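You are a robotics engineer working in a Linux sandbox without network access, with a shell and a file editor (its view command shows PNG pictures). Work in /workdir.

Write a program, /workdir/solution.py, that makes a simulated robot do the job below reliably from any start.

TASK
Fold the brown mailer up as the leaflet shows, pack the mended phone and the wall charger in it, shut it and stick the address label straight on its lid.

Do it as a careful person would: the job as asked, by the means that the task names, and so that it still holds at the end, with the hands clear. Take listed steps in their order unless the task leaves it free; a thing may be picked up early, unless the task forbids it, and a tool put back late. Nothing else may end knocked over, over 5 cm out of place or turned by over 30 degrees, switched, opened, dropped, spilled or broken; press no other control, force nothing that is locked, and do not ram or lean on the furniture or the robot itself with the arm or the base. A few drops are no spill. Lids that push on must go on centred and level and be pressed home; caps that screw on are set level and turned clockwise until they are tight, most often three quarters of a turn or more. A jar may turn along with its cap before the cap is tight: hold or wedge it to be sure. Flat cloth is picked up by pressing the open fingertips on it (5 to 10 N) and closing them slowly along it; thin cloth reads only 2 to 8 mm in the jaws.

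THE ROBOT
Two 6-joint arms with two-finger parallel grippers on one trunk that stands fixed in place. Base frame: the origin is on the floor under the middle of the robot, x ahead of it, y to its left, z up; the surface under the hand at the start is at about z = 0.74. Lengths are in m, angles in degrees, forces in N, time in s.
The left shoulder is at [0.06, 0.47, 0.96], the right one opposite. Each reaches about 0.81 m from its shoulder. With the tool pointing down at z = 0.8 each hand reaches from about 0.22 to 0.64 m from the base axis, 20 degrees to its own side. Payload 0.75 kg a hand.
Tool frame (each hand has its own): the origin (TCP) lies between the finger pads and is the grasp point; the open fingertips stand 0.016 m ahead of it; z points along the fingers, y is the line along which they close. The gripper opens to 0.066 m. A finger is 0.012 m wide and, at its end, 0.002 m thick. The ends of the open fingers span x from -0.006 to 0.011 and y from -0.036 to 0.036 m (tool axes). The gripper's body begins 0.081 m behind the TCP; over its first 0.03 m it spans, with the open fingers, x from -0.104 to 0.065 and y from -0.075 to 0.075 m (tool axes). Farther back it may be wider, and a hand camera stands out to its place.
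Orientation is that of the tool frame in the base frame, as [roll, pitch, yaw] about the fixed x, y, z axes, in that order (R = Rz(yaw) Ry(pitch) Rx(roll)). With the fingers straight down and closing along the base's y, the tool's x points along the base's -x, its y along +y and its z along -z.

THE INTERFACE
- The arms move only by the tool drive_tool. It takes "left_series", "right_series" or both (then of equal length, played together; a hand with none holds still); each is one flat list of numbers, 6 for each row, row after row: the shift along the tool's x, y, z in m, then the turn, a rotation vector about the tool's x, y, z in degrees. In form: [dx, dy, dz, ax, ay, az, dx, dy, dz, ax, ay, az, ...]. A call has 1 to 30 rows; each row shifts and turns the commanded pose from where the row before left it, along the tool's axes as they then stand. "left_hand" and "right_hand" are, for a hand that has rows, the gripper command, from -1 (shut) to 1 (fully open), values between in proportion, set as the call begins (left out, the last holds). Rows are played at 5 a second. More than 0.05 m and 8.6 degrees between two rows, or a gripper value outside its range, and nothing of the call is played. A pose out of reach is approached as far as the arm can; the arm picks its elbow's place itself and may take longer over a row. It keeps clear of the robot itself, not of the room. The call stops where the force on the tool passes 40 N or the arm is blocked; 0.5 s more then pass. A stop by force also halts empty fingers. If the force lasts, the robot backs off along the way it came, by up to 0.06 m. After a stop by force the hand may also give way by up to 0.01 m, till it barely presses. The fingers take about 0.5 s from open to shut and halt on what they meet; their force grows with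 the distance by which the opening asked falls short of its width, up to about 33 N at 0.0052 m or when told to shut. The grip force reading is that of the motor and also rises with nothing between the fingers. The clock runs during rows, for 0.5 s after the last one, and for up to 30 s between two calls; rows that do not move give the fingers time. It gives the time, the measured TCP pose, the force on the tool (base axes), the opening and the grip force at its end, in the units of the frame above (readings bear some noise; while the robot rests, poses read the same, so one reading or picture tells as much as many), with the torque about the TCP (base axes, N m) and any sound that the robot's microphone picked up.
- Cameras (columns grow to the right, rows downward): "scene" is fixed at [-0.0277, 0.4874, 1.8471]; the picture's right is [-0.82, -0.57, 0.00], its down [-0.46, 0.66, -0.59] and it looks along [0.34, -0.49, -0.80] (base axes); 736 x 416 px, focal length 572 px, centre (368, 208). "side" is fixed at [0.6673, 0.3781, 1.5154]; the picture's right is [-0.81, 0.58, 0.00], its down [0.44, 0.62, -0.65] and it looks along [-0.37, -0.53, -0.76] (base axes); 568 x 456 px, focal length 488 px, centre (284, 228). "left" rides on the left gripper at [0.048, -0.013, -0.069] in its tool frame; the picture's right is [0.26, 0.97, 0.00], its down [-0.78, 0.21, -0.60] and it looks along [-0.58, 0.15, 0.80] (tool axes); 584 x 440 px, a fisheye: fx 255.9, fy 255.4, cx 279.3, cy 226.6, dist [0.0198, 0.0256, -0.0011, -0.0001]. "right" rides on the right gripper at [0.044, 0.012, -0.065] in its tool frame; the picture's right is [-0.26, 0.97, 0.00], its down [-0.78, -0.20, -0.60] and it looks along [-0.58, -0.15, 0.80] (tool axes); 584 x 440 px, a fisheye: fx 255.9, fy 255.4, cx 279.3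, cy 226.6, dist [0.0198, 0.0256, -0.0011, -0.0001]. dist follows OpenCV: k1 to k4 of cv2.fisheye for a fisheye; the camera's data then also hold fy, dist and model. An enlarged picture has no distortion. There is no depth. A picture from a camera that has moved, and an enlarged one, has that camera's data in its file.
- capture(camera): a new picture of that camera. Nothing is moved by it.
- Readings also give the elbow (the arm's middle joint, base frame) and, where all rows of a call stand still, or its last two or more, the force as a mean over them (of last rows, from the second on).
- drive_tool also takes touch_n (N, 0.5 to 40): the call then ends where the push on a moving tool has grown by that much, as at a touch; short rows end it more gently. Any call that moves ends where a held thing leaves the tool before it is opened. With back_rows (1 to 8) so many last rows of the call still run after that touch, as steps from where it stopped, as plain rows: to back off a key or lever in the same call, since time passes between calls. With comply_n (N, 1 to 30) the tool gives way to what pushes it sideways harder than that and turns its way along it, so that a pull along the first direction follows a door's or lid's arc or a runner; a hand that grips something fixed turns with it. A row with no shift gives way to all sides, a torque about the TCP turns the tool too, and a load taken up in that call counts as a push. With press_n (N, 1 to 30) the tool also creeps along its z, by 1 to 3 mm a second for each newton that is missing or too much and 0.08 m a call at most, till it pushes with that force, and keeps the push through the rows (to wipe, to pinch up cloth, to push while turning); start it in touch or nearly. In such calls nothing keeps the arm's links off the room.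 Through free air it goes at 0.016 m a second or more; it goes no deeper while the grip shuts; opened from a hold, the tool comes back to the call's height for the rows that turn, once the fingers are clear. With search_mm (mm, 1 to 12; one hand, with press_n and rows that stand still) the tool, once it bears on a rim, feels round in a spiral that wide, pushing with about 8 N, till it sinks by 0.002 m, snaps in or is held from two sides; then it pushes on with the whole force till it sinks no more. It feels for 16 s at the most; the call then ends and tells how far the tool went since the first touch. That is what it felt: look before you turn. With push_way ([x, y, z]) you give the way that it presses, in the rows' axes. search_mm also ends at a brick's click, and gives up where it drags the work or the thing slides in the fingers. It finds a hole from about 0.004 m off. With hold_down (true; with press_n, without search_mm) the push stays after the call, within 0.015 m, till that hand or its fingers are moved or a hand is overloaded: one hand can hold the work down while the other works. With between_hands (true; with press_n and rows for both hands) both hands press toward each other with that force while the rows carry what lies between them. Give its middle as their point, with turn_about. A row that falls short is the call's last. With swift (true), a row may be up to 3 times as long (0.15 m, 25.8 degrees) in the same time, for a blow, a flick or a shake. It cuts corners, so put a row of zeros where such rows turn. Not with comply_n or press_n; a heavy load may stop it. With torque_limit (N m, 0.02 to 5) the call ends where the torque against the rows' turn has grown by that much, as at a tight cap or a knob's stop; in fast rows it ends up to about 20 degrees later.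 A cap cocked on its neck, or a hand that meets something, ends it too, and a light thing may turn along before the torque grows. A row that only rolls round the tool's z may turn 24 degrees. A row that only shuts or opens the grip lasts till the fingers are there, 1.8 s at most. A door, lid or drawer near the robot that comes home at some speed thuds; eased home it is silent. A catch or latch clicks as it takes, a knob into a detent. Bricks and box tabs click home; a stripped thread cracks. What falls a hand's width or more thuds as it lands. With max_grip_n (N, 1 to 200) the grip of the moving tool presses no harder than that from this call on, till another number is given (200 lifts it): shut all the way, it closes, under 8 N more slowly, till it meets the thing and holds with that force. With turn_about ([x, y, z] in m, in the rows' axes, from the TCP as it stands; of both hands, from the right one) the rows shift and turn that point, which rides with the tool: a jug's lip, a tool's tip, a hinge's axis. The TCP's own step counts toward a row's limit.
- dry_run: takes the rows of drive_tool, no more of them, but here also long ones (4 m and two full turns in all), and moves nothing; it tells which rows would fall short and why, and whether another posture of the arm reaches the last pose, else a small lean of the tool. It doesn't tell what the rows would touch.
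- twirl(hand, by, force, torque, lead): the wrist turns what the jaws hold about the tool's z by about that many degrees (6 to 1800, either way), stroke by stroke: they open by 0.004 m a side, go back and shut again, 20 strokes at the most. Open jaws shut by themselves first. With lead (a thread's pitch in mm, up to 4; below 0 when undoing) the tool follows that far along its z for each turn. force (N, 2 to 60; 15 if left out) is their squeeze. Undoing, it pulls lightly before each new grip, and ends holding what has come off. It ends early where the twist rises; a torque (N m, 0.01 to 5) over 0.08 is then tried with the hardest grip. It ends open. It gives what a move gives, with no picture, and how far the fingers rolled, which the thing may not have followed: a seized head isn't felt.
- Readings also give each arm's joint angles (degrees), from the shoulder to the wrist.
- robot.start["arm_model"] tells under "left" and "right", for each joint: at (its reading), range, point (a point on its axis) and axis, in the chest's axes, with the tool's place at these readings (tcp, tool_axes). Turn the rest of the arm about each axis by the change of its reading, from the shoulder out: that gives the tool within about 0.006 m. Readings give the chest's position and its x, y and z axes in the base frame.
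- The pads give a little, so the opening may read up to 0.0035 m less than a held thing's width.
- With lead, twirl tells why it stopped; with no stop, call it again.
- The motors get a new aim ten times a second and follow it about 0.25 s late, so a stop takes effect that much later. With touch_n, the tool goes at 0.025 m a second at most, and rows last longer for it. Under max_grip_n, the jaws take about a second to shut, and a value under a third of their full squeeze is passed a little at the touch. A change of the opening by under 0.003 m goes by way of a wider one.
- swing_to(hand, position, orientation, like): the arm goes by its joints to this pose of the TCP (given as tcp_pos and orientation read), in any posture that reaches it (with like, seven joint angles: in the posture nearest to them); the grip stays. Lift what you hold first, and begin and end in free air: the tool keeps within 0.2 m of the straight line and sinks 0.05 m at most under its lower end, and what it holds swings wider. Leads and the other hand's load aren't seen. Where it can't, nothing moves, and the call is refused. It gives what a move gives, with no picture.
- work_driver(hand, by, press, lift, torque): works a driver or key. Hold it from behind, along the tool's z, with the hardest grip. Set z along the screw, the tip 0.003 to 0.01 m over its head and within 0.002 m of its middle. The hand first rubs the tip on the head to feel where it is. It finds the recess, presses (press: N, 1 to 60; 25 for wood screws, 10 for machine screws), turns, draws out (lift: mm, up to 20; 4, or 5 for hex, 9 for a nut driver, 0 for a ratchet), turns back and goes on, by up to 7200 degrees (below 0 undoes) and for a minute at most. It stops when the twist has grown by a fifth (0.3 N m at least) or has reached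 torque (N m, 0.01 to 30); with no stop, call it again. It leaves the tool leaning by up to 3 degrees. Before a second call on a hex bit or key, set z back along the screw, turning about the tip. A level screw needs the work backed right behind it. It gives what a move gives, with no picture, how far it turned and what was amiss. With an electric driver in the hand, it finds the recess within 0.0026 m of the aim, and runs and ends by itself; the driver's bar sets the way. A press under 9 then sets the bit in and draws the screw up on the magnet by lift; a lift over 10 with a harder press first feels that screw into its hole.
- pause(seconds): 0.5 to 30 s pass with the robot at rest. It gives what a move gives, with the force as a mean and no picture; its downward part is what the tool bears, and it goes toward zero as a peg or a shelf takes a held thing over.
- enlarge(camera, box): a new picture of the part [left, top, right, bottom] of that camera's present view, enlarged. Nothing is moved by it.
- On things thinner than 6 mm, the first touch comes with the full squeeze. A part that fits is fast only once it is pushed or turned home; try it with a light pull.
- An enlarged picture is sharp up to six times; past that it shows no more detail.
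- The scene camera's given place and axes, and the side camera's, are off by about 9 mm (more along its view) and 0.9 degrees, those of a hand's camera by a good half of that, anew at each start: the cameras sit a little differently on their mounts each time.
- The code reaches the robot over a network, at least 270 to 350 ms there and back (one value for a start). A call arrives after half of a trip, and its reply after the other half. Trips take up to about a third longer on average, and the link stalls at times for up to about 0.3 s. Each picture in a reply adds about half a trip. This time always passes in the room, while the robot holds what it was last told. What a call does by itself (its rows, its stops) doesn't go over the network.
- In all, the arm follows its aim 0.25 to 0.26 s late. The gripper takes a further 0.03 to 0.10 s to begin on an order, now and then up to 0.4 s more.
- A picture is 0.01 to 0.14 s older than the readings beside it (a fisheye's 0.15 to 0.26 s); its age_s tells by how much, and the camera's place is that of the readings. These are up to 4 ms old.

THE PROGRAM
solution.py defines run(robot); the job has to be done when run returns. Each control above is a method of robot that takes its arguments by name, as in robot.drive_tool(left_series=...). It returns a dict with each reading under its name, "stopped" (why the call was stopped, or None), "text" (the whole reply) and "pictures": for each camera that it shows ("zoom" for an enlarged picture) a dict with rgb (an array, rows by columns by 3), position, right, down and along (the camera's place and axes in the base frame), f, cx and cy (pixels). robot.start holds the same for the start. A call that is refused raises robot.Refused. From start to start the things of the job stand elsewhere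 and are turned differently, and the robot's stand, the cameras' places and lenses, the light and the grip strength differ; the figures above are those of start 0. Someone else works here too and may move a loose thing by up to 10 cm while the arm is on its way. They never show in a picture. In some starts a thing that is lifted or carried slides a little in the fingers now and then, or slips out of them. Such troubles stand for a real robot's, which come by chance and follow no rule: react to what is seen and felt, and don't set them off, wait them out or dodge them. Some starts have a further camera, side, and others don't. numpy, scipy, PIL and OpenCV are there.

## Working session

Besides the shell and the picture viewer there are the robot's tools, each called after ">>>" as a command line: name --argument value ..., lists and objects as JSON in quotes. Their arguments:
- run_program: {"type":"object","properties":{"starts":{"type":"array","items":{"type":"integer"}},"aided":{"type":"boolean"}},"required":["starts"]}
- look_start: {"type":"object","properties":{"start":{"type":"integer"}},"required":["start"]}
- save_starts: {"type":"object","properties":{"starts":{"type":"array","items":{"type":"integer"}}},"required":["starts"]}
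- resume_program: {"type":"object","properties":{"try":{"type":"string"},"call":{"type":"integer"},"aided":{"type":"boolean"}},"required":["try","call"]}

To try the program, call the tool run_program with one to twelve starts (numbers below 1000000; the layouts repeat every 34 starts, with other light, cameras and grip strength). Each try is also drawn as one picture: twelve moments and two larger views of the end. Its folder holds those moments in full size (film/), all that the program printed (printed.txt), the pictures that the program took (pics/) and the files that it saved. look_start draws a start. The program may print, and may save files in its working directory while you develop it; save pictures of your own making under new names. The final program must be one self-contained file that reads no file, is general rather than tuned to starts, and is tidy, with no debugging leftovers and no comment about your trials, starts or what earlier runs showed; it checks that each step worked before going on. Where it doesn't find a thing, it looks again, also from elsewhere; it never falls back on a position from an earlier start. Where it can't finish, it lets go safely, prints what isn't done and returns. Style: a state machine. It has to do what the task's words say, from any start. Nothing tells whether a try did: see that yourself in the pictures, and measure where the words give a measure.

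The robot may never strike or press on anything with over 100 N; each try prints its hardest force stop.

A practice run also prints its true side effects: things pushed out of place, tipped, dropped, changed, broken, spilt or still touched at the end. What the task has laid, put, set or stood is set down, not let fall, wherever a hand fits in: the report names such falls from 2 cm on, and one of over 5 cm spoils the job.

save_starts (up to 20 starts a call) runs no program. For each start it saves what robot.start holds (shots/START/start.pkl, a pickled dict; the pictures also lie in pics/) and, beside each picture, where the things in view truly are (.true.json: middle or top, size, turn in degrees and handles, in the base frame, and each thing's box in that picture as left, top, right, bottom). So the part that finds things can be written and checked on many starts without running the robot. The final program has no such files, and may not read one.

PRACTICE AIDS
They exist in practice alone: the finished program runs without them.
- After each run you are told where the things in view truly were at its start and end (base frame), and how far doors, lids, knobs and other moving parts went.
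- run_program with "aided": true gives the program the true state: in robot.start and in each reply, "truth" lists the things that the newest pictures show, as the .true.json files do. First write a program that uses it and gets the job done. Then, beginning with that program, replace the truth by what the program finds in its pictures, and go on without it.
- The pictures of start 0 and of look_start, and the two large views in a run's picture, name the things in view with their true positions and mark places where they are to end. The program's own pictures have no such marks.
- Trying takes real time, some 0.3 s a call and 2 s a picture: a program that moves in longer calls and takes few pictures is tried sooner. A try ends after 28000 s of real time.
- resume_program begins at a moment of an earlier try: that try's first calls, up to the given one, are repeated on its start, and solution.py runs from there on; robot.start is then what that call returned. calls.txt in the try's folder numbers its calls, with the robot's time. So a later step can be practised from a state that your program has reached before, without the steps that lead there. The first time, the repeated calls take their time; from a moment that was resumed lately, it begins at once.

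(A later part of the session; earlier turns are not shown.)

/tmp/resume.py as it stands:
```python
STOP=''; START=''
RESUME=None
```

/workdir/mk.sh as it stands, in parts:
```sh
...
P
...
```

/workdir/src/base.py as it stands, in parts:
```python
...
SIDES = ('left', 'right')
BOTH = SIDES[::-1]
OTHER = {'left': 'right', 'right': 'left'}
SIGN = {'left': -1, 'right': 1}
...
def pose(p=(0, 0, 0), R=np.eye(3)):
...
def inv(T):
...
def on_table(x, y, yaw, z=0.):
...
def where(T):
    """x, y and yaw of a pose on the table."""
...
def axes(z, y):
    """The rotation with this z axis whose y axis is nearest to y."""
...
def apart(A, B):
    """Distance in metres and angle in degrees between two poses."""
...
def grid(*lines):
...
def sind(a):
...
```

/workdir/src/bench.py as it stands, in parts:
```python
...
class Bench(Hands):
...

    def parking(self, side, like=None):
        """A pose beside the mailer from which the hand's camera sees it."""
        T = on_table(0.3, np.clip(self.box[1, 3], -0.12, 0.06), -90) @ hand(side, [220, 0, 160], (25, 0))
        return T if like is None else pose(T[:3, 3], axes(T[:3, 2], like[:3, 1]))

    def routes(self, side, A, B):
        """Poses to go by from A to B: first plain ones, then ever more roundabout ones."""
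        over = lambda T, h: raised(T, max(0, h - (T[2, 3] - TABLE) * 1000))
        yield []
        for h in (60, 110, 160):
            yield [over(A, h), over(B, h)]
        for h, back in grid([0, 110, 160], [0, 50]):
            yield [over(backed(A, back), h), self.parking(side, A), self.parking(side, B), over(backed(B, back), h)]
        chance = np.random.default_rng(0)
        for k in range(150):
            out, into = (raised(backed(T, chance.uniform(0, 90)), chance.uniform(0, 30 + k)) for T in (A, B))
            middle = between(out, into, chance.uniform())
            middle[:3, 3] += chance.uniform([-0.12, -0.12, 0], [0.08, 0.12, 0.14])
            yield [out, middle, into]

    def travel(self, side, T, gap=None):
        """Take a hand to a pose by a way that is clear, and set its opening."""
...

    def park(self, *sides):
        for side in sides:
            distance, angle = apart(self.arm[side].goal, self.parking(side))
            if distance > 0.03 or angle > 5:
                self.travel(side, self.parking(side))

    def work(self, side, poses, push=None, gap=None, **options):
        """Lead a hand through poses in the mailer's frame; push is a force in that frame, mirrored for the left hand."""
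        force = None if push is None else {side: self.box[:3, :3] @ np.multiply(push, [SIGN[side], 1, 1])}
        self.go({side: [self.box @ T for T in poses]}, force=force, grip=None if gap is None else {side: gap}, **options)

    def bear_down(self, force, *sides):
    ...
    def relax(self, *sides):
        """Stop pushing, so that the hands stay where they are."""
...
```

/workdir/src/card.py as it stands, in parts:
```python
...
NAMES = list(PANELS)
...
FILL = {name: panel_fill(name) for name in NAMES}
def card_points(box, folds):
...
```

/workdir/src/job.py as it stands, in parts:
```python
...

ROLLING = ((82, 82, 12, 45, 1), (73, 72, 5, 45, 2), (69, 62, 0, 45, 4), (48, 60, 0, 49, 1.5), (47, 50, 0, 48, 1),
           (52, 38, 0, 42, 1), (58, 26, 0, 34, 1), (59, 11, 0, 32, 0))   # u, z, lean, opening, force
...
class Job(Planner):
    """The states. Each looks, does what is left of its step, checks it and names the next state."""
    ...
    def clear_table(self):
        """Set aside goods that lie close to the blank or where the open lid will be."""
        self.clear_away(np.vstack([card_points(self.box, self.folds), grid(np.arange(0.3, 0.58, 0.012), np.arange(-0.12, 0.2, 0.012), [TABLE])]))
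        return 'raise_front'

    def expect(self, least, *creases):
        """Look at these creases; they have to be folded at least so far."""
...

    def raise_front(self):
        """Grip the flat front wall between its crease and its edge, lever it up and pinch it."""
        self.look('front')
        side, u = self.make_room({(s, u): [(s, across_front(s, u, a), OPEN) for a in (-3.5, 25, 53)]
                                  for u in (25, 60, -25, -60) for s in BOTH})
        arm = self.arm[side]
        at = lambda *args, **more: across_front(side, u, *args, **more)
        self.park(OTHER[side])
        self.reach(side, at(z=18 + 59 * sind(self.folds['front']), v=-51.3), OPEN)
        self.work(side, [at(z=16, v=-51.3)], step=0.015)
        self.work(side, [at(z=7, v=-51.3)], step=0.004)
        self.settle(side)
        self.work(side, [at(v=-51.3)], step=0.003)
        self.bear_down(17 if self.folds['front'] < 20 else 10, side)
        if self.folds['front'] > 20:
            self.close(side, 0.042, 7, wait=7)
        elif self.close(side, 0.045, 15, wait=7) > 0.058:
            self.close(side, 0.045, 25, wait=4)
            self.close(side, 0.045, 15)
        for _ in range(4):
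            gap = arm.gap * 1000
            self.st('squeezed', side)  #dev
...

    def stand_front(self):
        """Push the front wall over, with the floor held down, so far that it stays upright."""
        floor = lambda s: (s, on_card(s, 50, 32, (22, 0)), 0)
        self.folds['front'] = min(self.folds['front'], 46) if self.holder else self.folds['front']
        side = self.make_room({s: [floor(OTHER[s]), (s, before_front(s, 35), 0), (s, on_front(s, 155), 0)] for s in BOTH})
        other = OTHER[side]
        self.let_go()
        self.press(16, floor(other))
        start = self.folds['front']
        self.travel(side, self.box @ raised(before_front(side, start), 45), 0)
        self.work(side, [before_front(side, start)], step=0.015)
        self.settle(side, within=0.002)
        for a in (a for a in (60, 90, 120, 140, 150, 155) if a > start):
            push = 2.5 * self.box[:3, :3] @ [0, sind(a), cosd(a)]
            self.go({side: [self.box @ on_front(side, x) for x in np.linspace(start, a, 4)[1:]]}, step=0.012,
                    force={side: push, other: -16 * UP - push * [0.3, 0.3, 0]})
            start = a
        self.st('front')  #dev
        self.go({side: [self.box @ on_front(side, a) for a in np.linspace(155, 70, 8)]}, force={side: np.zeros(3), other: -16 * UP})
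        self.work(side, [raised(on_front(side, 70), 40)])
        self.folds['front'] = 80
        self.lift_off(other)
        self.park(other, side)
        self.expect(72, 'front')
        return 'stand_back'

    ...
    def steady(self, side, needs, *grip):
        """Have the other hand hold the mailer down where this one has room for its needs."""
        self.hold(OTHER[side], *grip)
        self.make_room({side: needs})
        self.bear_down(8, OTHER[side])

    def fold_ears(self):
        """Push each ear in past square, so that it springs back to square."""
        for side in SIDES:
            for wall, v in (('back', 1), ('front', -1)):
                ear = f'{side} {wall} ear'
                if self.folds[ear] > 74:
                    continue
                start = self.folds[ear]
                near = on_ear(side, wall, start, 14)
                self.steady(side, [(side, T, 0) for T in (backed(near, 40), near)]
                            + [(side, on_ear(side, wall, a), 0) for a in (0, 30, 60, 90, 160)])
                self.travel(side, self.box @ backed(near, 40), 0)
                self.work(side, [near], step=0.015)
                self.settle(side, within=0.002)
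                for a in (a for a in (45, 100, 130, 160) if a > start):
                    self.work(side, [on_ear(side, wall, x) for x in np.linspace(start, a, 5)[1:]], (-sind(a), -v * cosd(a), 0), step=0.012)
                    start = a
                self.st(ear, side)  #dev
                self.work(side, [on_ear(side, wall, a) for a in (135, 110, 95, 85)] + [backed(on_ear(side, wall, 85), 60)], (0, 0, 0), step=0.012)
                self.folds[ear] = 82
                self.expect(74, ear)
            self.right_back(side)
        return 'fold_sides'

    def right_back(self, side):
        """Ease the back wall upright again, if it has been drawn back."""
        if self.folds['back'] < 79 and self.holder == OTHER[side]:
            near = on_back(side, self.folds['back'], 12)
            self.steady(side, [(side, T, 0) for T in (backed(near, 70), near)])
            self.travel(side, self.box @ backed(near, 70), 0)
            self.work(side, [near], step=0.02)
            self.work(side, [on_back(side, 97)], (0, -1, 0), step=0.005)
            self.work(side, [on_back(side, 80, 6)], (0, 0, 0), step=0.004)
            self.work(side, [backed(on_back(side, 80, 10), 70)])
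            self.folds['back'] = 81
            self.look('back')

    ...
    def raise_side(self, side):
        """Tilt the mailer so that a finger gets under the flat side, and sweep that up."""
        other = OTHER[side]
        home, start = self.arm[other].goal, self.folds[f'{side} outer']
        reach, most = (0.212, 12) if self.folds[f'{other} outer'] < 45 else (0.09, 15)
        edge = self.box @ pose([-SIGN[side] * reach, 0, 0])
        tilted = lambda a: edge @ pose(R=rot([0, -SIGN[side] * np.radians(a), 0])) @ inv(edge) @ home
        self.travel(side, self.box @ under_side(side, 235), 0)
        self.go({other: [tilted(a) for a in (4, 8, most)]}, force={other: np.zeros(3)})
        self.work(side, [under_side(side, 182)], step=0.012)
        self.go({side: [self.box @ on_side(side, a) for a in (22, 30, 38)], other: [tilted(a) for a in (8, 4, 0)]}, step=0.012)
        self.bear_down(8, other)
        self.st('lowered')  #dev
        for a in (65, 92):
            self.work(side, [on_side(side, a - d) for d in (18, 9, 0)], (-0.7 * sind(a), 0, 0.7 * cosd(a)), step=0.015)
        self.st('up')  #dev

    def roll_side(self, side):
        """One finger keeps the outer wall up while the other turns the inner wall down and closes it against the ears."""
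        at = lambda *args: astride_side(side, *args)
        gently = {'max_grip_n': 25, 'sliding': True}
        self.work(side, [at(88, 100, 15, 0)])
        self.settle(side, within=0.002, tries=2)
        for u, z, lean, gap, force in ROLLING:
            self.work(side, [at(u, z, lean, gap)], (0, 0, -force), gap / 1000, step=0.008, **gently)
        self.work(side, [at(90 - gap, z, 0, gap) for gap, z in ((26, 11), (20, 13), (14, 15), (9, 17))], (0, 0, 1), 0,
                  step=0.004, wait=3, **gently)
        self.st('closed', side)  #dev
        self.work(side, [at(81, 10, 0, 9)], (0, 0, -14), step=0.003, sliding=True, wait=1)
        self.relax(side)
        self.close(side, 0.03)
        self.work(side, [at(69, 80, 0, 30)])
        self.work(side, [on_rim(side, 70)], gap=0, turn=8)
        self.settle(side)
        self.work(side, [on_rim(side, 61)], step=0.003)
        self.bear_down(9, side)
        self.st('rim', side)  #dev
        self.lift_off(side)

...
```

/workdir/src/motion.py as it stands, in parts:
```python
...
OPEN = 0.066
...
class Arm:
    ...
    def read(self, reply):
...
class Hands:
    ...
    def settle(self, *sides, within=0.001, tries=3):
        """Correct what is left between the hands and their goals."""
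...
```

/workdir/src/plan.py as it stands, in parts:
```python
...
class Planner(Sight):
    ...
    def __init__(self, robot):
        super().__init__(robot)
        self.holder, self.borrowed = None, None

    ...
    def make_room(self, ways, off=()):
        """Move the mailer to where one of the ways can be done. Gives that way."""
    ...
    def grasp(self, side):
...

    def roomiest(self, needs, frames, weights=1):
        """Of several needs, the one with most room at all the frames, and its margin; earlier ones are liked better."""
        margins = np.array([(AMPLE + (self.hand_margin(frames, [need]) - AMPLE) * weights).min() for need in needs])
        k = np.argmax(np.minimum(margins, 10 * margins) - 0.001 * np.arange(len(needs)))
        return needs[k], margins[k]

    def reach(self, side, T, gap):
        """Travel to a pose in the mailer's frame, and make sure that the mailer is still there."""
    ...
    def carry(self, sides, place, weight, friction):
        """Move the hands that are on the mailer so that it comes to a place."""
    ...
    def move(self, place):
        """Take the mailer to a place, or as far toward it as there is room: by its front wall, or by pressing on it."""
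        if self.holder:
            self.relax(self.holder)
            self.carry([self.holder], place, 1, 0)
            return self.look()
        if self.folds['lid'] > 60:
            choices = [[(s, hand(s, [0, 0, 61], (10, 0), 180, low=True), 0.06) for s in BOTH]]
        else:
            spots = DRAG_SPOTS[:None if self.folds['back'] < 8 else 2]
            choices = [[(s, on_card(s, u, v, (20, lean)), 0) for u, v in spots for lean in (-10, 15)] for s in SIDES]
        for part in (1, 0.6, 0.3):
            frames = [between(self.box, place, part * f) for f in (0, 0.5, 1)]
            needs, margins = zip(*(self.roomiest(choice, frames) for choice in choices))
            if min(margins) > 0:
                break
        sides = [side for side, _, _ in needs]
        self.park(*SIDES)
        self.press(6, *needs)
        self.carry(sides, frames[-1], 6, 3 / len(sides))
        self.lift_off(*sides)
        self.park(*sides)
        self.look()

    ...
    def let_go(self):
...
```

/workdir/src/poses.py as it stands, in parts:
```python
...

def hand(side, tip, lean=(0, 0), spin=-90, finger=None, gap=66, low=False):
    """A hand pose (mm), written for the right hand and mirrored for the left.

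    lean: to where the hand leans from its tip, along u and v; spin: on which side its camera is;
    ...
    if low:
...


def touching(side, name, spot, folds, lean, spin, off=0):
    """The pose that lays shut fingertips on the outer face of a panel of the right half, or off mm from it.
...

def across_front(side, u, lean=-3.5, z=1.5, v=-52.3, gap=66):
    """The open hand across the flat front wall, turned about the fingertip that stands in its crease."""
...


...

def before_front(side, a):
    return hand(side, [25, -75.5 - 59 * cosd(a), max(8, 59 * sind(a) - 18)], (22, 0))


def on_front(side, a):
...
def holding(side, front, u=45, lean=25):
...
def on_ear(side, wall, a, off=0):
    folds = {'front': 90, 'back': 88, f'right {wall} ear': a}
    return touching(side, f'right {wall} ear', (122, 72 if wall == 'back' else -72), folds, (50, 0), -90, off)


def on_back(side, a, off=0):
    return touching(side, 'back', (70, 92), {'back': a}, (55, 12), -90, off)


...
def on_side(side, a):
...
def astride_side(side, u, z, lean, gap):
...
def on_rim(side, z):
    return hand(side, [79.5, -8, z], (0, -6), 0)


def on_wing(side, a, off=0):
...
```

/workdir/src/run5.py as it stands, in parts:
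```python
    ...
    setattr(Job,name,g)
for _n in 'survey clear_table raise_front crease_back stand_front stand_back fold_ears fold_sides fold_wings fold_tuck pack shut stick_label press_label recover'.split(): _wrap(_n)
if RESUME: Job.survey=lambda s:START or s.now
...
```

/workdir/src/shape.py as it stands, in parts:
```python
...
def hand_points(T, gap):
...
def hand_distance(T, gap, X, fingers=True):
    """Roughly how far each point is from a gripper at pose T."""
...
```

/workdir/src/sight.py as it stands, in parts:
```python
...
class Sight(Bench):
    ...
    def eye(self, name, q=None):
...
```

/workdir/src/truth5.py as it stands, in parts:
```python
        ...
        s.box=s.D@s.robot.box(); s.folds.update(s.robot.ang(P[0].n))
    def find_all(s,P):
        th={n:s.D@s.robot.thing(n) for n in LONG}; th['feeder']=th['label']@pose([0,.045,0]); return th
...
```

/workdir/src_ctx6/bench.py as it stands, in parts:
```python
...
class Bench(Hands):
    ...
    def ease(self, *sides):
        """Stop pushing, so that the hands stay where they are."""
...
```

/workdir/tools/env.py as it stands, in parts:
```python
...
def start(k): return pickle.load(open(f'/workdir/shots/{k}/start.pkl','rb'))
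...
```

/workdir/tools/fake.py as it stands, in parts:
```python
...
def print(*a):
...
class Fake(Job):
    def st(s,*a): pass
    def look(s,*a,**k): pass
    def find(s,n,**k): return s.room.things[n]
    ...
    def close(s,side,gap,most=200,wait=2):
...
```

```bash
cd /workdir; cp -r src src_ctx7; python3 - <<'P'
import re
def sub(f,a,b,n=1):
    s=open(f).read(); assert a in s,(f,a); open(f,'w').write(s.replace(a,b,n))
def cut(f,a,b,new):
    s=open(f).read(); i=s.index(a); j=s.index(b,i); open(f,'w').write(s[:i]+new+s[j:])
cut('src/poses.py','def across_front','def before_front','''def across_ear(side, wall, u, spin, lean=-1, z=1, v=50.5, gap=66):
    """The open hand across an ear of this wall, turned about the fingertip that stands at the wall's crease."""
    return hand(side, [u, WALLS[wall] * v, z], (0, -WALLS[wall] * lean), spin, (0, -WALLS[wall]), gap)


''')
sub('src/poses.py','def hand(side','WALLS = {\'back\': 1, \'front\': -1}\n\n\ndef hand(side')
sub('src/poses.py',"(122, 72 if wall == 'back' else -72), folds, (50, 0), -90, off)","(122, 72 * WALLS[wall]), folds, (50, np.interp(a * WALLS[wall], [60, 120], [0, -25])), -90, off)")
cut('src/job.py','    def raise_front','    def stand_front','''    def crease_walls(self):
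        """Lever the back wall and the front wall up till they stay high enough to be pushed."""
        self.look(*WALLS)
        for wall, least in (('back', 22), ('front', 32)):
            before = self.folds[wall]
            if before < least:
                self.lever(wall)
                self.expect(before + 3, wall)
                return 'crease_walls'
        return 'stand_front'

    def lever(self, wall):
        """Grip an ear by its edges, with one fingertip in the slit beside it, and turn it about its wall's crease."""
        side, *grip = self.make_room({(s, u, spin): [(s, across_ear(s, wall, u, spin, a), OPEN) for a in (-1, 25, 54)]
                                      for u in (97, -97) for spin in (0, 180) for s in BOTH})
        at = lambda *args, **more: across_ear(side, wall, *grip, *args, **more)
        self.park(OTHER[side])
        self.reach(side, at(z=18 + 59 * sind(self.folds[wall])), OPEN)
        self.work(side, [at(z=16)], step=0.015)
        self.work(side, [at(z=7)], step=0.004)
        self.settle(side)
        self.work(side, [at()], step=0.003)
        self.bear_down(13, side)
        gap = self.close(side, 0.04, 18, wait=7) * 1000
        v = 50.5 + (66 - gap) / 2
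        self.st('squeezed', side)  #dev
        self.work(side, [at(a, 2, v, gap) for a in range(6, 55, 6)], (0, 0, -6), sliding=True)
        self.st('turned', side)  #dev
        self.work(side, [at(54, 3, v - 4)], (0, 0, 0), OPEN, wait=1, sliding=True)
        self.work(side, [at(54, 7, v - 14), at(45, 50, v - 30)], step=0.015, sliding=True)
        self.st('left', side)  #dev
        self.folds[wall] = 0.62 * (self.folds[wall] + 39)

''')
sub('src/job.py',"return 'raise_front'","return 'crease_walls'")
sub('src/job.py',"        self.folds['front'] = min(self.folds['front'], 46) if self.holder else self.folds['front']\n","")
sub('src/job.py',"(s, on_front(s, 155), 0)] for s in BOTH})\n        other = OTHER[side]\n        self.let_go()\n","(s, on_front(s, 155), 0)] for s in BOTH})\n        other = OTHER[side]\n        self.let_go()\n        self.park(side)\n")
sub('src/job.py',"for wall, v in (('back', 1), ('front', -1)):","for wall, v in WALLS.items():")
sub('src/job.py',"                    start = a\n                self.st(ear","                    self.follow()\n                    start = a\n                self.st(ear")
sub('src/job.py',"                start = a\n            self.st(wing","                self.follow()\n                start = a\n            self.st(wing")
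sub('src/job.py',"        self.bear_down(8, OTHER[side])\n","        self.bear_down(8, OTHER[side])\n        self.follow()\n")
cut('src/job.py','ROLLING =','TILTING','''ROLLING = ((80, 97, 14, 45, 0.5), (68, 91, 12, 45, 1), (58, 82, 8, 47, 1.5), (51, 71, 4, 48, 2), (48, 60, 0, 49, 2),
           (47, 50, 0, 48, 1), (52, 38, 0, 42, 1), (58, 26, 0, 34, 1), (59, 11, 0, 32, 0))   # u, z, lean, opening, force
''')
sub('src/job.py',"        self.bear_down(8, other)\n        self.st('lowered')  #dev\n","        self.bear_down(8, other)\n        self.follow()\n        self.st('lowered')  #dev\n")
sub('src/job.py',"step=0.015)\n        self.st('up')  #dev\n","step=0.015)\n            self.follow()\n        self.st('up')  #dev\n        self.look(near=side)\n")
sub('src/job.py',"step=0.008, **gently)\n","step=0.008, **gently)\n            if z in (71,50,11): self.st('roll',side)  #dev\n")
cut('src/job.py',"        self.work(side, [at(81, 10, 0, 9)], (0, 0, -14)","        self.work(side, [at(69, 80, 0, 30)])","""        clicks = self.clicks
        for k, (top, S, F) in enumerate(((17, 8, 15), (35, 12, 17), (35, 7, 14), (35, 20, 17))):
            if k:
                self.work(side, [at(78.5, 10, 0, 13)], (0, 0, 0), 0.013, sliding=True, wait=2)
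                self.st('eased', side)  #dev
                self.work(side, [at(78.5, top, 0, 13)], step=0.01, sliding=True)
            self.close(side, 0, S, wait=4)
            self.work(side, [at(81, 6, 0, 9)], (0, 0, -F), step=0.003, sliding=True, wait=1)
            self.st(f'down{S}', side)  #dev
            if self.clicks > clicks:
                break
        self.relax(side)
        self.close(side, 0.03)
        self.st('open', side)  #dev
""")
# holder bookkeeping, parking before a move
sub('src/plan.py',"self.holder, self.borrowed = None, None","self.holder, self.held, self.borrowed = None, None, None")
sub('src/plan.py',"    def roomiest(",'''    def look(self, *creases, near=None):
        super().look(*creases, near=near)
        self.held = self.grasp(self.holder)[1] if self.holder else None

    def follow(self):
        """The mailer has gone along with the hand that holds it."""
        self.box = on_table(*where(self.arm[self.holder].T @ inv(self.held)))

    def roomiest(''')
sub('src/plan.py',"""            self.relax(self.holder)
            self.carry([self.holder], place, 1, 0)
""","""            self.park(OTHER[self.holder], beside=place)
            self.relax(self.holder)
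            self.carry([self.holder], place, 1, 0)
""")
sub('src/plan.py',"""        self.carry(sides, frames[-1], 6, 3 / len(sides))
        self.lift_off""","""        for _ in range(3):
            self.carry(sides, frames[-1], 6, 3 / len(sides))
            self.look()
            if np.divide(apart(self.box, frames[-1]), (0.004, 2)).max() < 1:
                break
        self.lift_off""")
cut('src/bench.py','    def parking','    def routes','''    def parking(self, side, like=None, beside=None):
        """A pose beside the mailer, and beside the place it is to go to, from which the hand's camera sees it."""
        y = -SIGN[side] * max(-SIGN[side] * T[1, 3] for T in (self.box, self.box if beside is None else beside))
        T = on_table(0.3, np.clip(y, -0.12, 0.06), -90) @ hand(side, [220, 0, 160], (25, 0))
        T[:3, 3] += np.clip(-SIGN[side] * (y - T[1, 3]) + 0.22, 0, 0.1) * np.array([0, -SIGN[side], 0.7])
        return T if like is None else pose(T[:3, 3], axes(T[:3, 2], like[:3, 1]))

''')
cut('src/bench.py','    def park(','    def work','''    def park(self, *sides, beside=None):
        for side in sides:
            T = self.parking(side, beside=beside)
            if np.divide(apart(self.arm[side].goal, T), (0.03, 5)).max() > 1:
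                self.travel(side, T)

''')
sub('src/dev5.py','clear_table raise_front crease_back stand_front','clear_table crease_walls stand_front')
s=open('src/truth5.py').read()
i=s.index('    def look'); j=s.index('    def find_all')
look=s[i:j]; s=s[:i]+s[j:]
s+="def _look"+look.replace('\n        ','\n    ')[len('    def look'):]+"Sight.look=_look\n"
open('src/truth5.py','w').write(s)
P
cat src/run5.py | head -3; cat tools/fake.py; cat > /tmp/a.py <<'P'
exec(open('/workdir/tools/env.py').read())
class R: start=start(12)
g=Job(R)
for y in (-.26,-.2,-.12,0,.06,.12,.16):
    g.box=on_table(.33,y,-90); print(y,[(g.parking(s)[:3,3],g.arm[s].ease(g.parking(s)[None])) for s in SIDES])
for wall in WALLS:
  for a in (0,30,60,90,120,160):
    f={'front':90,'back':80,'lid':2,f'right {wall} ear':a}; T=on_ear('right',wall,a); X=card_points(np.eye(4),f)
    d=hand_distance(T,0,X,False); print(wall,a,T[:3,3]*1000,round(d.min()*1000),X[d.argmin()]*1000)
P
python3 /tmp/a.py
```

```text
def _wrap(name):
    f=getattr(Job,name)
    def g(s):
exec(open('/workdir/tools/env.py').read()); exec(open('/workdir/tools/rooms.py').read())
import traceback
V='-v' in sys.argv
_print=print
def print(*a):
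    if V: _print('   ',*a)
    elif a[0] in('aside',): G.notes.append('aside '+a[1])
    elif a[0]=='route': G.notes.append(f'r{a[1]}/{a[2]}')
    elif a[0]=='room' and a[3]<4: G.notes.append(f'{G.state}:m{a[3]}')
def callers(): return [f.name for f in traceback.extract_stack()]
class Fake(Job):
    def st(s,*a): pass
    def look(s,*a,**k): pass
    def find(s,n,**k): return s.room.things[n]
    def label_in_hand(s,g): return np.eye(4)
    def check_label(s): pass
    def check_packed(s,*a): pass
    def let_go(s):
        if s.holder and s.state=='stand_front': s.folds['front']=45
        elif s.holder: s.folds['front']=82
        Job.let_go(s)
    def fetch(s,n): s.notes.append('fetch '+n); Job.fetch(s,n)
    def close(s,side,gap,most=200,wait=2):
        c=callers(); a=s.arm[side]; a.grip=gap; a.load=None
        if gap==0: gap=SIZES[s.cur][1] if 'pick' in c else .002
        if 'raise_front' in c and 'make_room' not in c and gap==.045 and most==15: gap=.057
        a.gap=gap; s.rows+=wait+3; return gap
    def pick(s,n,l): s.cur=n; Job.pick(s,n,l)
    def lead(s,aims,grip=None,force=None,free=False,wait=0,sliding=False,**o):
        n=max(map(len,aims.values())); s.rows+=n+wait+4; c=callers()
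        for h,g in (grip or {}).items():
            if g!=s.arm[h].grip: s.arm[h].gap=g
            s.arm[h].grip=g
        for h,f in (force or {}).items(): s.arm[h].force=np.array(f,float)
        for i in range(n):
            for h,p in aims.items(): s.arm[h].q=s.arm[h].aim=p[i]
            for h in aims:
                a=s.arm[h]; b=s.arm[OTHER[h]]; P=hand_points(a.T,a.gap); C=hand_points(a.true(a.drive(a.q,a.force)+SAG*a.chain.weight(a.q)),a.gap)
                m={'stand':np.maximum(C[:,0]-.179,C[:,2]-.86).min(),'obst':s.room.clearance(P,['label']*('take_label' in c or 'stick_label' in c)+([s.cur] if 'pick' in c else [])+list(GOODS)*('fetch' in c)).min(),
                   'hands':hand_distance(b.T,b.gap,P).min()-.004,'table':P[56:,2].min()-TABLE-.005,'ease':a.ease(a.T[None])[0]/1000}
                for k,v in m.items():
                    key=f"{s.state}/{[x for x in c if x not in('lead','go','work','callers')][-1]}:{h[0]}:{k}"
                    if v<-.0015: s.bad[key]=min(s.bad.get(key,0),round(v*1000))
for k in [int(a) for a in sys.argv[1:] if a!='-v']:
    a=approx(k); G=g=Fake(a.robot); g.box,g.room=a.box,a.room; g.rows=0; g.bad={}; g.notes=[]; g.state='clear_table'; t=time.time(); g.cur=''
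    for h,arm in g.arm.items(): arm.q=arm.aim=arm.posture(g.parking(h))
    n=0
    while g.state!='done':
        print(g.state)
        try: g.state=getattr(g,g.state)()
        except Again:
            n+=1
            if n>6: g.notes.append('LOOP'); break
        except Exception as e:
            g.notes.append(f'FAIL {g.state} {[(f.name,f.lineno) for f in traceback.extract_tb(e.__traceback__)][1:]} {e!r}'); break
    _print(k,f'{g.rows/5:.0f}s cpu{time.time()-t:.0f}',g.notes,g.bad,flush=True)
-0.26 [(array([0.3, 0.1, 0.9]), array([37.522])), (array([ 0.3 , -0.44,  0.97]), array([47.515]))]
-0.2 [(array([0.3, 0.1, 0.9]), array([37.522])), (array([ 0.3  , -0.42 ,  0.956]), array([48.808]))]
-0.12 [(array([0.3, 0.1, 0.9]), array([37.522])), (array([ 0.3 , -0.34,  0.9 ]), array([42.039]))]
0 [(array([0.3 , 0.22, 0.9 ]), array([40.053])), (array([ 0.3 , -0.22,  0.9 ]), array([40.069]))]
0.06 [(array([0.3 , 0.28, 0.9 ]), array([44.17])), (array([ 0.3 , -0.16,  0.9 ]), array([37.806]))]
0.12 [(array([0.3  , 0.34 , 0.942]), array([46.886])), (array([ 0.3 , -0.16,  0.9 ]), array([37.806]))]
0.16 [(array([0.3 , 0.38, 0.97]), array([50.155])), (array([ 0.3 , -0.16,  0.9 ]), array([37.806]))]
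back 0 [122.     66.557  21.287] 13 [126.3    71.922 131.792]
back 30 [121.201  40.925  22.182] 13 [126.3    71.922 131.792]
back 60 [107.777  22.66   22.82 ] 21 [212.6   0.    1.3]
back 90 [87.604 15.238 23.079] 12 [208.1 -18.6   1.3]
back 120 [70.285 18.008 22.982] 6 [129.517 -51.5    43.667]
back 160 [52.163 34.265 22.414] -4 [126.3    71.922 131.792]
front 0 [122.  -64.8  21.8] 33 [209.6 -37.7   1.3]
front 30 [120.679 -39.299  21.8  ] 30 [212.6   0.    1.3]
front 60 [107.755 -21.914  21.8  ] 20 [212.6   0.    1.3]
front 90 [ 87.586 -14.5    21.8  ] 16 [207.077 -45.641   1.3  ]
front 120 [ 70.755 -17.     21.8  ] 9 [126.3    69.027 111.194]
front 160 [ 54.485 -27.157  21.8  ] -2 [126.3    69.027 111.194]Traceback (most recent call last):
  File "<stdin>", line 115, in <module>
  File "<stdin>", line 3, in sub
AssertionError: ('src/dev5.py', 'clear_table raise_front crease_back stand_front')
```

```bash
cd /workdir; sed -i 's/clear_table raise_front crease_back stand_front/clear_table crease_walls stand_front/' src/run5.py; python3 - <<'P'
s=open('src/truth5.py').read()
i=s.index('    def look'); j=s.index('    def find_all')
look=s[i:j]; s=s[:i]+s[j:]
s+="def _look"+look.replace('\n        ','\n    ')[len('    def look'):]+"Sight.look=_look\n"
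open('src/truth5.py','w').write(s)
P
cat > /tmp/a.py <<'P'
exec(open('/workdir/tools/env.py').read())
for wall,v in WALLS.items():
 res=[]
 for su,sv,lu,lv,spin in grid([114,122],[72,82],[50,55,59],[0,-10,-20],[-90,-100,-80]):
  m=[]
  for a in (0,30,60,90,120,160):
    f={'front':82,'back':78,'lid':2,f'right {wall} ear':a}; 
    if wall=='front': f['right back ear']=80
    T=touching('right',f'right {wall} ear',(su,sv*v),{**f,'front':90,'back':88},(lu,np.interp(a,[60,120],[0,lv])),spin); X=card_points(np.eye(4),f)
    keep=np.concatenate([[n!=f'right {wall} ear']*len(FILL[n]) for n in NAMES])
    m.append(round(hand_distance(T,0,X[keep],True).min()*1000))
  res.append((min(m),su,sv,lu,lv,spin,m))
 for r in sorted(res,reverse=True)[:7]: print(wall,*r)
 print([r for r in res if r[1:6]==(122,72,50,0,-90)])
P
python3 /tmp/a.py
```

```text
back 10 114 82 55 -10 -100 [20, 19, 12, 13, 13, 10]
back 9 114 82 55 -20 -100 [20, 19, 12, 14, 12, 9]
back 8 114 82 59 -20 -80 [19, 19, 12, 8, 9, 8]
back 7 114 82 59 0 -90 [20, 18, 10, 9, 8, 7]
back 7 114 82 59 -10 -100 [18, 18, 11, 8, 8, 7]
back 7 114 82 59 -20 -100 [18, 18, 11, 8, 7, 7]
back 7 114 82 50 -20 -100 [13, 14, 7, 20, 15, 8]
[(-7, np.int64(122), np.int64(72), np.int64(50), np.int64(0), np.int64(-90), [13, 13, 19, 16, 5, -7])]
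front 9 122 82 55 -10 -100 [23, 23, 19, 11, 12, 9]
front 9 122 82 50 -10 -100 [24, 23, 24, 17, 19, 9]
front 9 122 72 50 -10 -100 [16, 16, 15, 11, 13, 9]
front 9 114 82 55 0 -90 [26, 23, 15, 15, 13, 9]
front 9 114 82 55 -10 -90 [26, 23, 15, 14, 11, 9]
front 9 114 82 50 -20 -100 [23, 23, 23, 19, 13, 9]
front 9 114 72 50 -10 -100 [18, 16, 17, 12, 12, 9]
[(-2, np.int64(122), np.int64(72), np.int64(50), np.int64(0), np.int64(-90), [18, 17, 18, 16, 8, -2])]
```

```bash
cd /workdir; python3 - <<'P'
s=open('src/poses.py').read()
a="(122, 72 * WALLS[wall]), folds, (50, np.interp(a * WALLS[wall], [60, 120], [0, -25])), -90, off)"
assert a in s
open('src/poses.py','w').write(s.replace(a,"(114, 82 * WALLS[wall]), folds, (55, np.interp(a, [60, 120], [0, -10])), -100, off)"))
P
cat > /tmp/a.py <<'P'
exec(open('/workdir/tools/env.py').read())
def chk(tag,T,gap,f,skip=()):
    X=card_points(np.eye(4),f); own=np.concatenate([[n]*len(FILL[n]) for n in NAMES]); k=~np.isin(own,skip)
    d=hand_distance(T,gap,X,False); e=hand_distance(T,gap,X[k],True)
    print(tag,'palm',round(d.min()*1000),own[d.argmin()],'| all',round(e.min()*1000),own[k][e.argmin()],'| z',round(hand_points(T,gap)[56:,2].min()*1000))
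E={'front':90,'back':80,'lid':2,**{f'{s} {w} ear':80 for s in SIDES for w in WALLS}}
ch=['right outer','right top','right inner']
for a in (75,97): chk(f'back{a}',on_back('right',a),0,{**E,'back':a},['back'])
for a in (38,65,92): chk(f'side{a}',on_side('right',a),0,{**E,'right outer':a},ch)
for r in ROLLING: chk(f'roll{r[1]}',astride_side('right',*r[:4]),r[3]/1000,{**E,'back':85,'right outer':90,'right top':60,'right inner':60},ch+['floor'])
chk('down',astride_side('right',81,6,0,9),.009,{**E,'back':85,'right outer':90,'right top':90,'right inner':90},ch+['floor','right front ear','right back ear'])
S={**E,'back':86,**{f'{s} {w}':90 for s in SIDES for w in ('outer','top','inner','front ear','back ear')}}
chk('rim',on_rim('right',60),0,S,ch)
for u,l in ((45,25),(20,12),(0,25),(-45,25)): chk(f'hold{u}',holding('right',85,u,l),.036,S,['front'])
for a in (0,45,90,130,172): chk(f'wing{a}',on_wing('right',a),0,{**S,'right wing':a},['right wing'])
for w in WALLS:
  for sp in (0,180): chk(f'lever {w} {sp}',across_ear('right',w,97,sp,54,2,57.5,52),.052,{w:54,'front' if w=='back' else 'back':30},['floor','right outer',w,f'right {w} ear'])
P
python3 /tmp/a.py; sh mk.sh truth fold_wings
```

```text
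back75 palm -10 right wing | all -13 right wing | z 20
back97 palm -5 right wing | all -5 right wing | z 26
side38 palm 53 right inner | all 62 right wing | z 52
side65 palm 51 tuck | all 51 tuck | z 113
side92 palm 27 tuck | all 27 tuck | z 149
roll97 palm 18 tuck | all 18 tuck | z 155
roll91 palm 18 tuck | all 18 tuck | z 153
roll82 palm 17 right wing | all 17 right wing | z 151
roll71 palm 16 right wing | all 15 right front ear | z 148
roll60 palm 16 right wing | all 11 right front ear | z 144
roll50 palm 16 right wing | all 4 right front ear | z 134
roll38 palm 15 lid | all 1 right front ear | z 122
roll26 palm 14 lid | all -1 right front ear | z 110
roll11 palm 14 lid | all -2 right front ear | z 95
down palm 13 lid | all 13 lid | z 90
rim palm 0 lid | all 0 lid | z 138
hold45 palm 34 right wing | all 2 right inner | z 80
hold20 palm 35 right wing | all 26 floor | z 112
hold0 palm 33 front | all 24 floor | z 80
hold-45 palm 25 right outer | all 24 floor | z 80
wing0 palm 59 right wing | all 35 lid | z 93
wing45 palm 60 right wing | all 38 lid | z 86
wing90 palm 43 tuck | all 35 right top | z 85
wing130 palm 32 tuck | all 12 lid | z 91
wing172 palm 16 tuck | all -8 lid | z 86
lever back 0 palm 9 floor | all 4 right wing | z 12
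lever back 180 palm 9 floor | all 4 right wing | z 12
lever front 0 palm 9 floor | all 14 back | z 12
lever front 180 palm 9 floor | all 14 back | z 12
```

```bash
cd /workdir; cat > /tmp/b.py <<'P'
exec(open('/tmp/a.py').read().split('for a in (75')[0])
res=[]
for su,sv,lu,lv,spin in grid([70,78],[85,92,100],[45,55,60],[12,25,35],[-90,-110,-70]):
    m=[]
    for a in (70,85,97):
        f={**E,'back':a}; T=touching('right','back',(su,sv),{'back':a},(lu,lv),spin); X=card_points(np.eye(4),f)
        own=np.concatenate([[n]*len(FILL[n]) for n in NAMES]); m.append(round(hand_distance(T,0,X[own!='back']).min()*1000))
    res.append((min(m),su,sv,lu,lv,spin,m))
for r in sorted(res,reverse=True)[:12]: print(*r)
P
python3 /tmp/b.py
```

```text
-2 78 100 60 35 -110 [-2, 2, 3]
-2 78 85 60 25 -110 [-2, -1, 1]
-3 78 85 60 35 -90 [-3, 1, 1]
-4 78 92 60 35 -70 [-4, -2, 2]
-4 78 92 60 35 -90 [-4, -1, 3]
-4 78 92 60 25 -110 [-4, -3, 2]
-4 78 85 60 12 -70 [-4, -4, 0]
-4 78 85 55 35 -90 [-4, -2, 1]
-4 70 100 55 35 -90 [-3, -4, 3]
-4 70 92 60 35 -90 [-4, -4, 1]
-5 78 100 60 35 -90 [-5, 3, 3]
-5 78 100 60 25 -110 [-5, 0, 2]
```

```bash
cd /workdir; python3 - <<'P'
def sub(f,a,b,n=1):
    s=open(f).read(); assert a in s,(f,a); open(f,'w').write(s.replace(a,b,n))
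sub('src/poses.py',"touching(side, 'back', (70, 92), {'back': a}, (55, 12), -90, off)","touching(side, 'right wing', (97, 135), {'back': a}, (55, 5), -90, off)")
sub('src/poses.py',"hand(side, [79.5, -8, z], (0, -6), 0)","hand(side, [79.5, -8, z], (0, -12), 0)")
sub('src/job.py',"[on_back(side, 97)]","[on_back(side, 96)]")
P
sh mk.sh truth fold_wings
```

```text
(no output)
```

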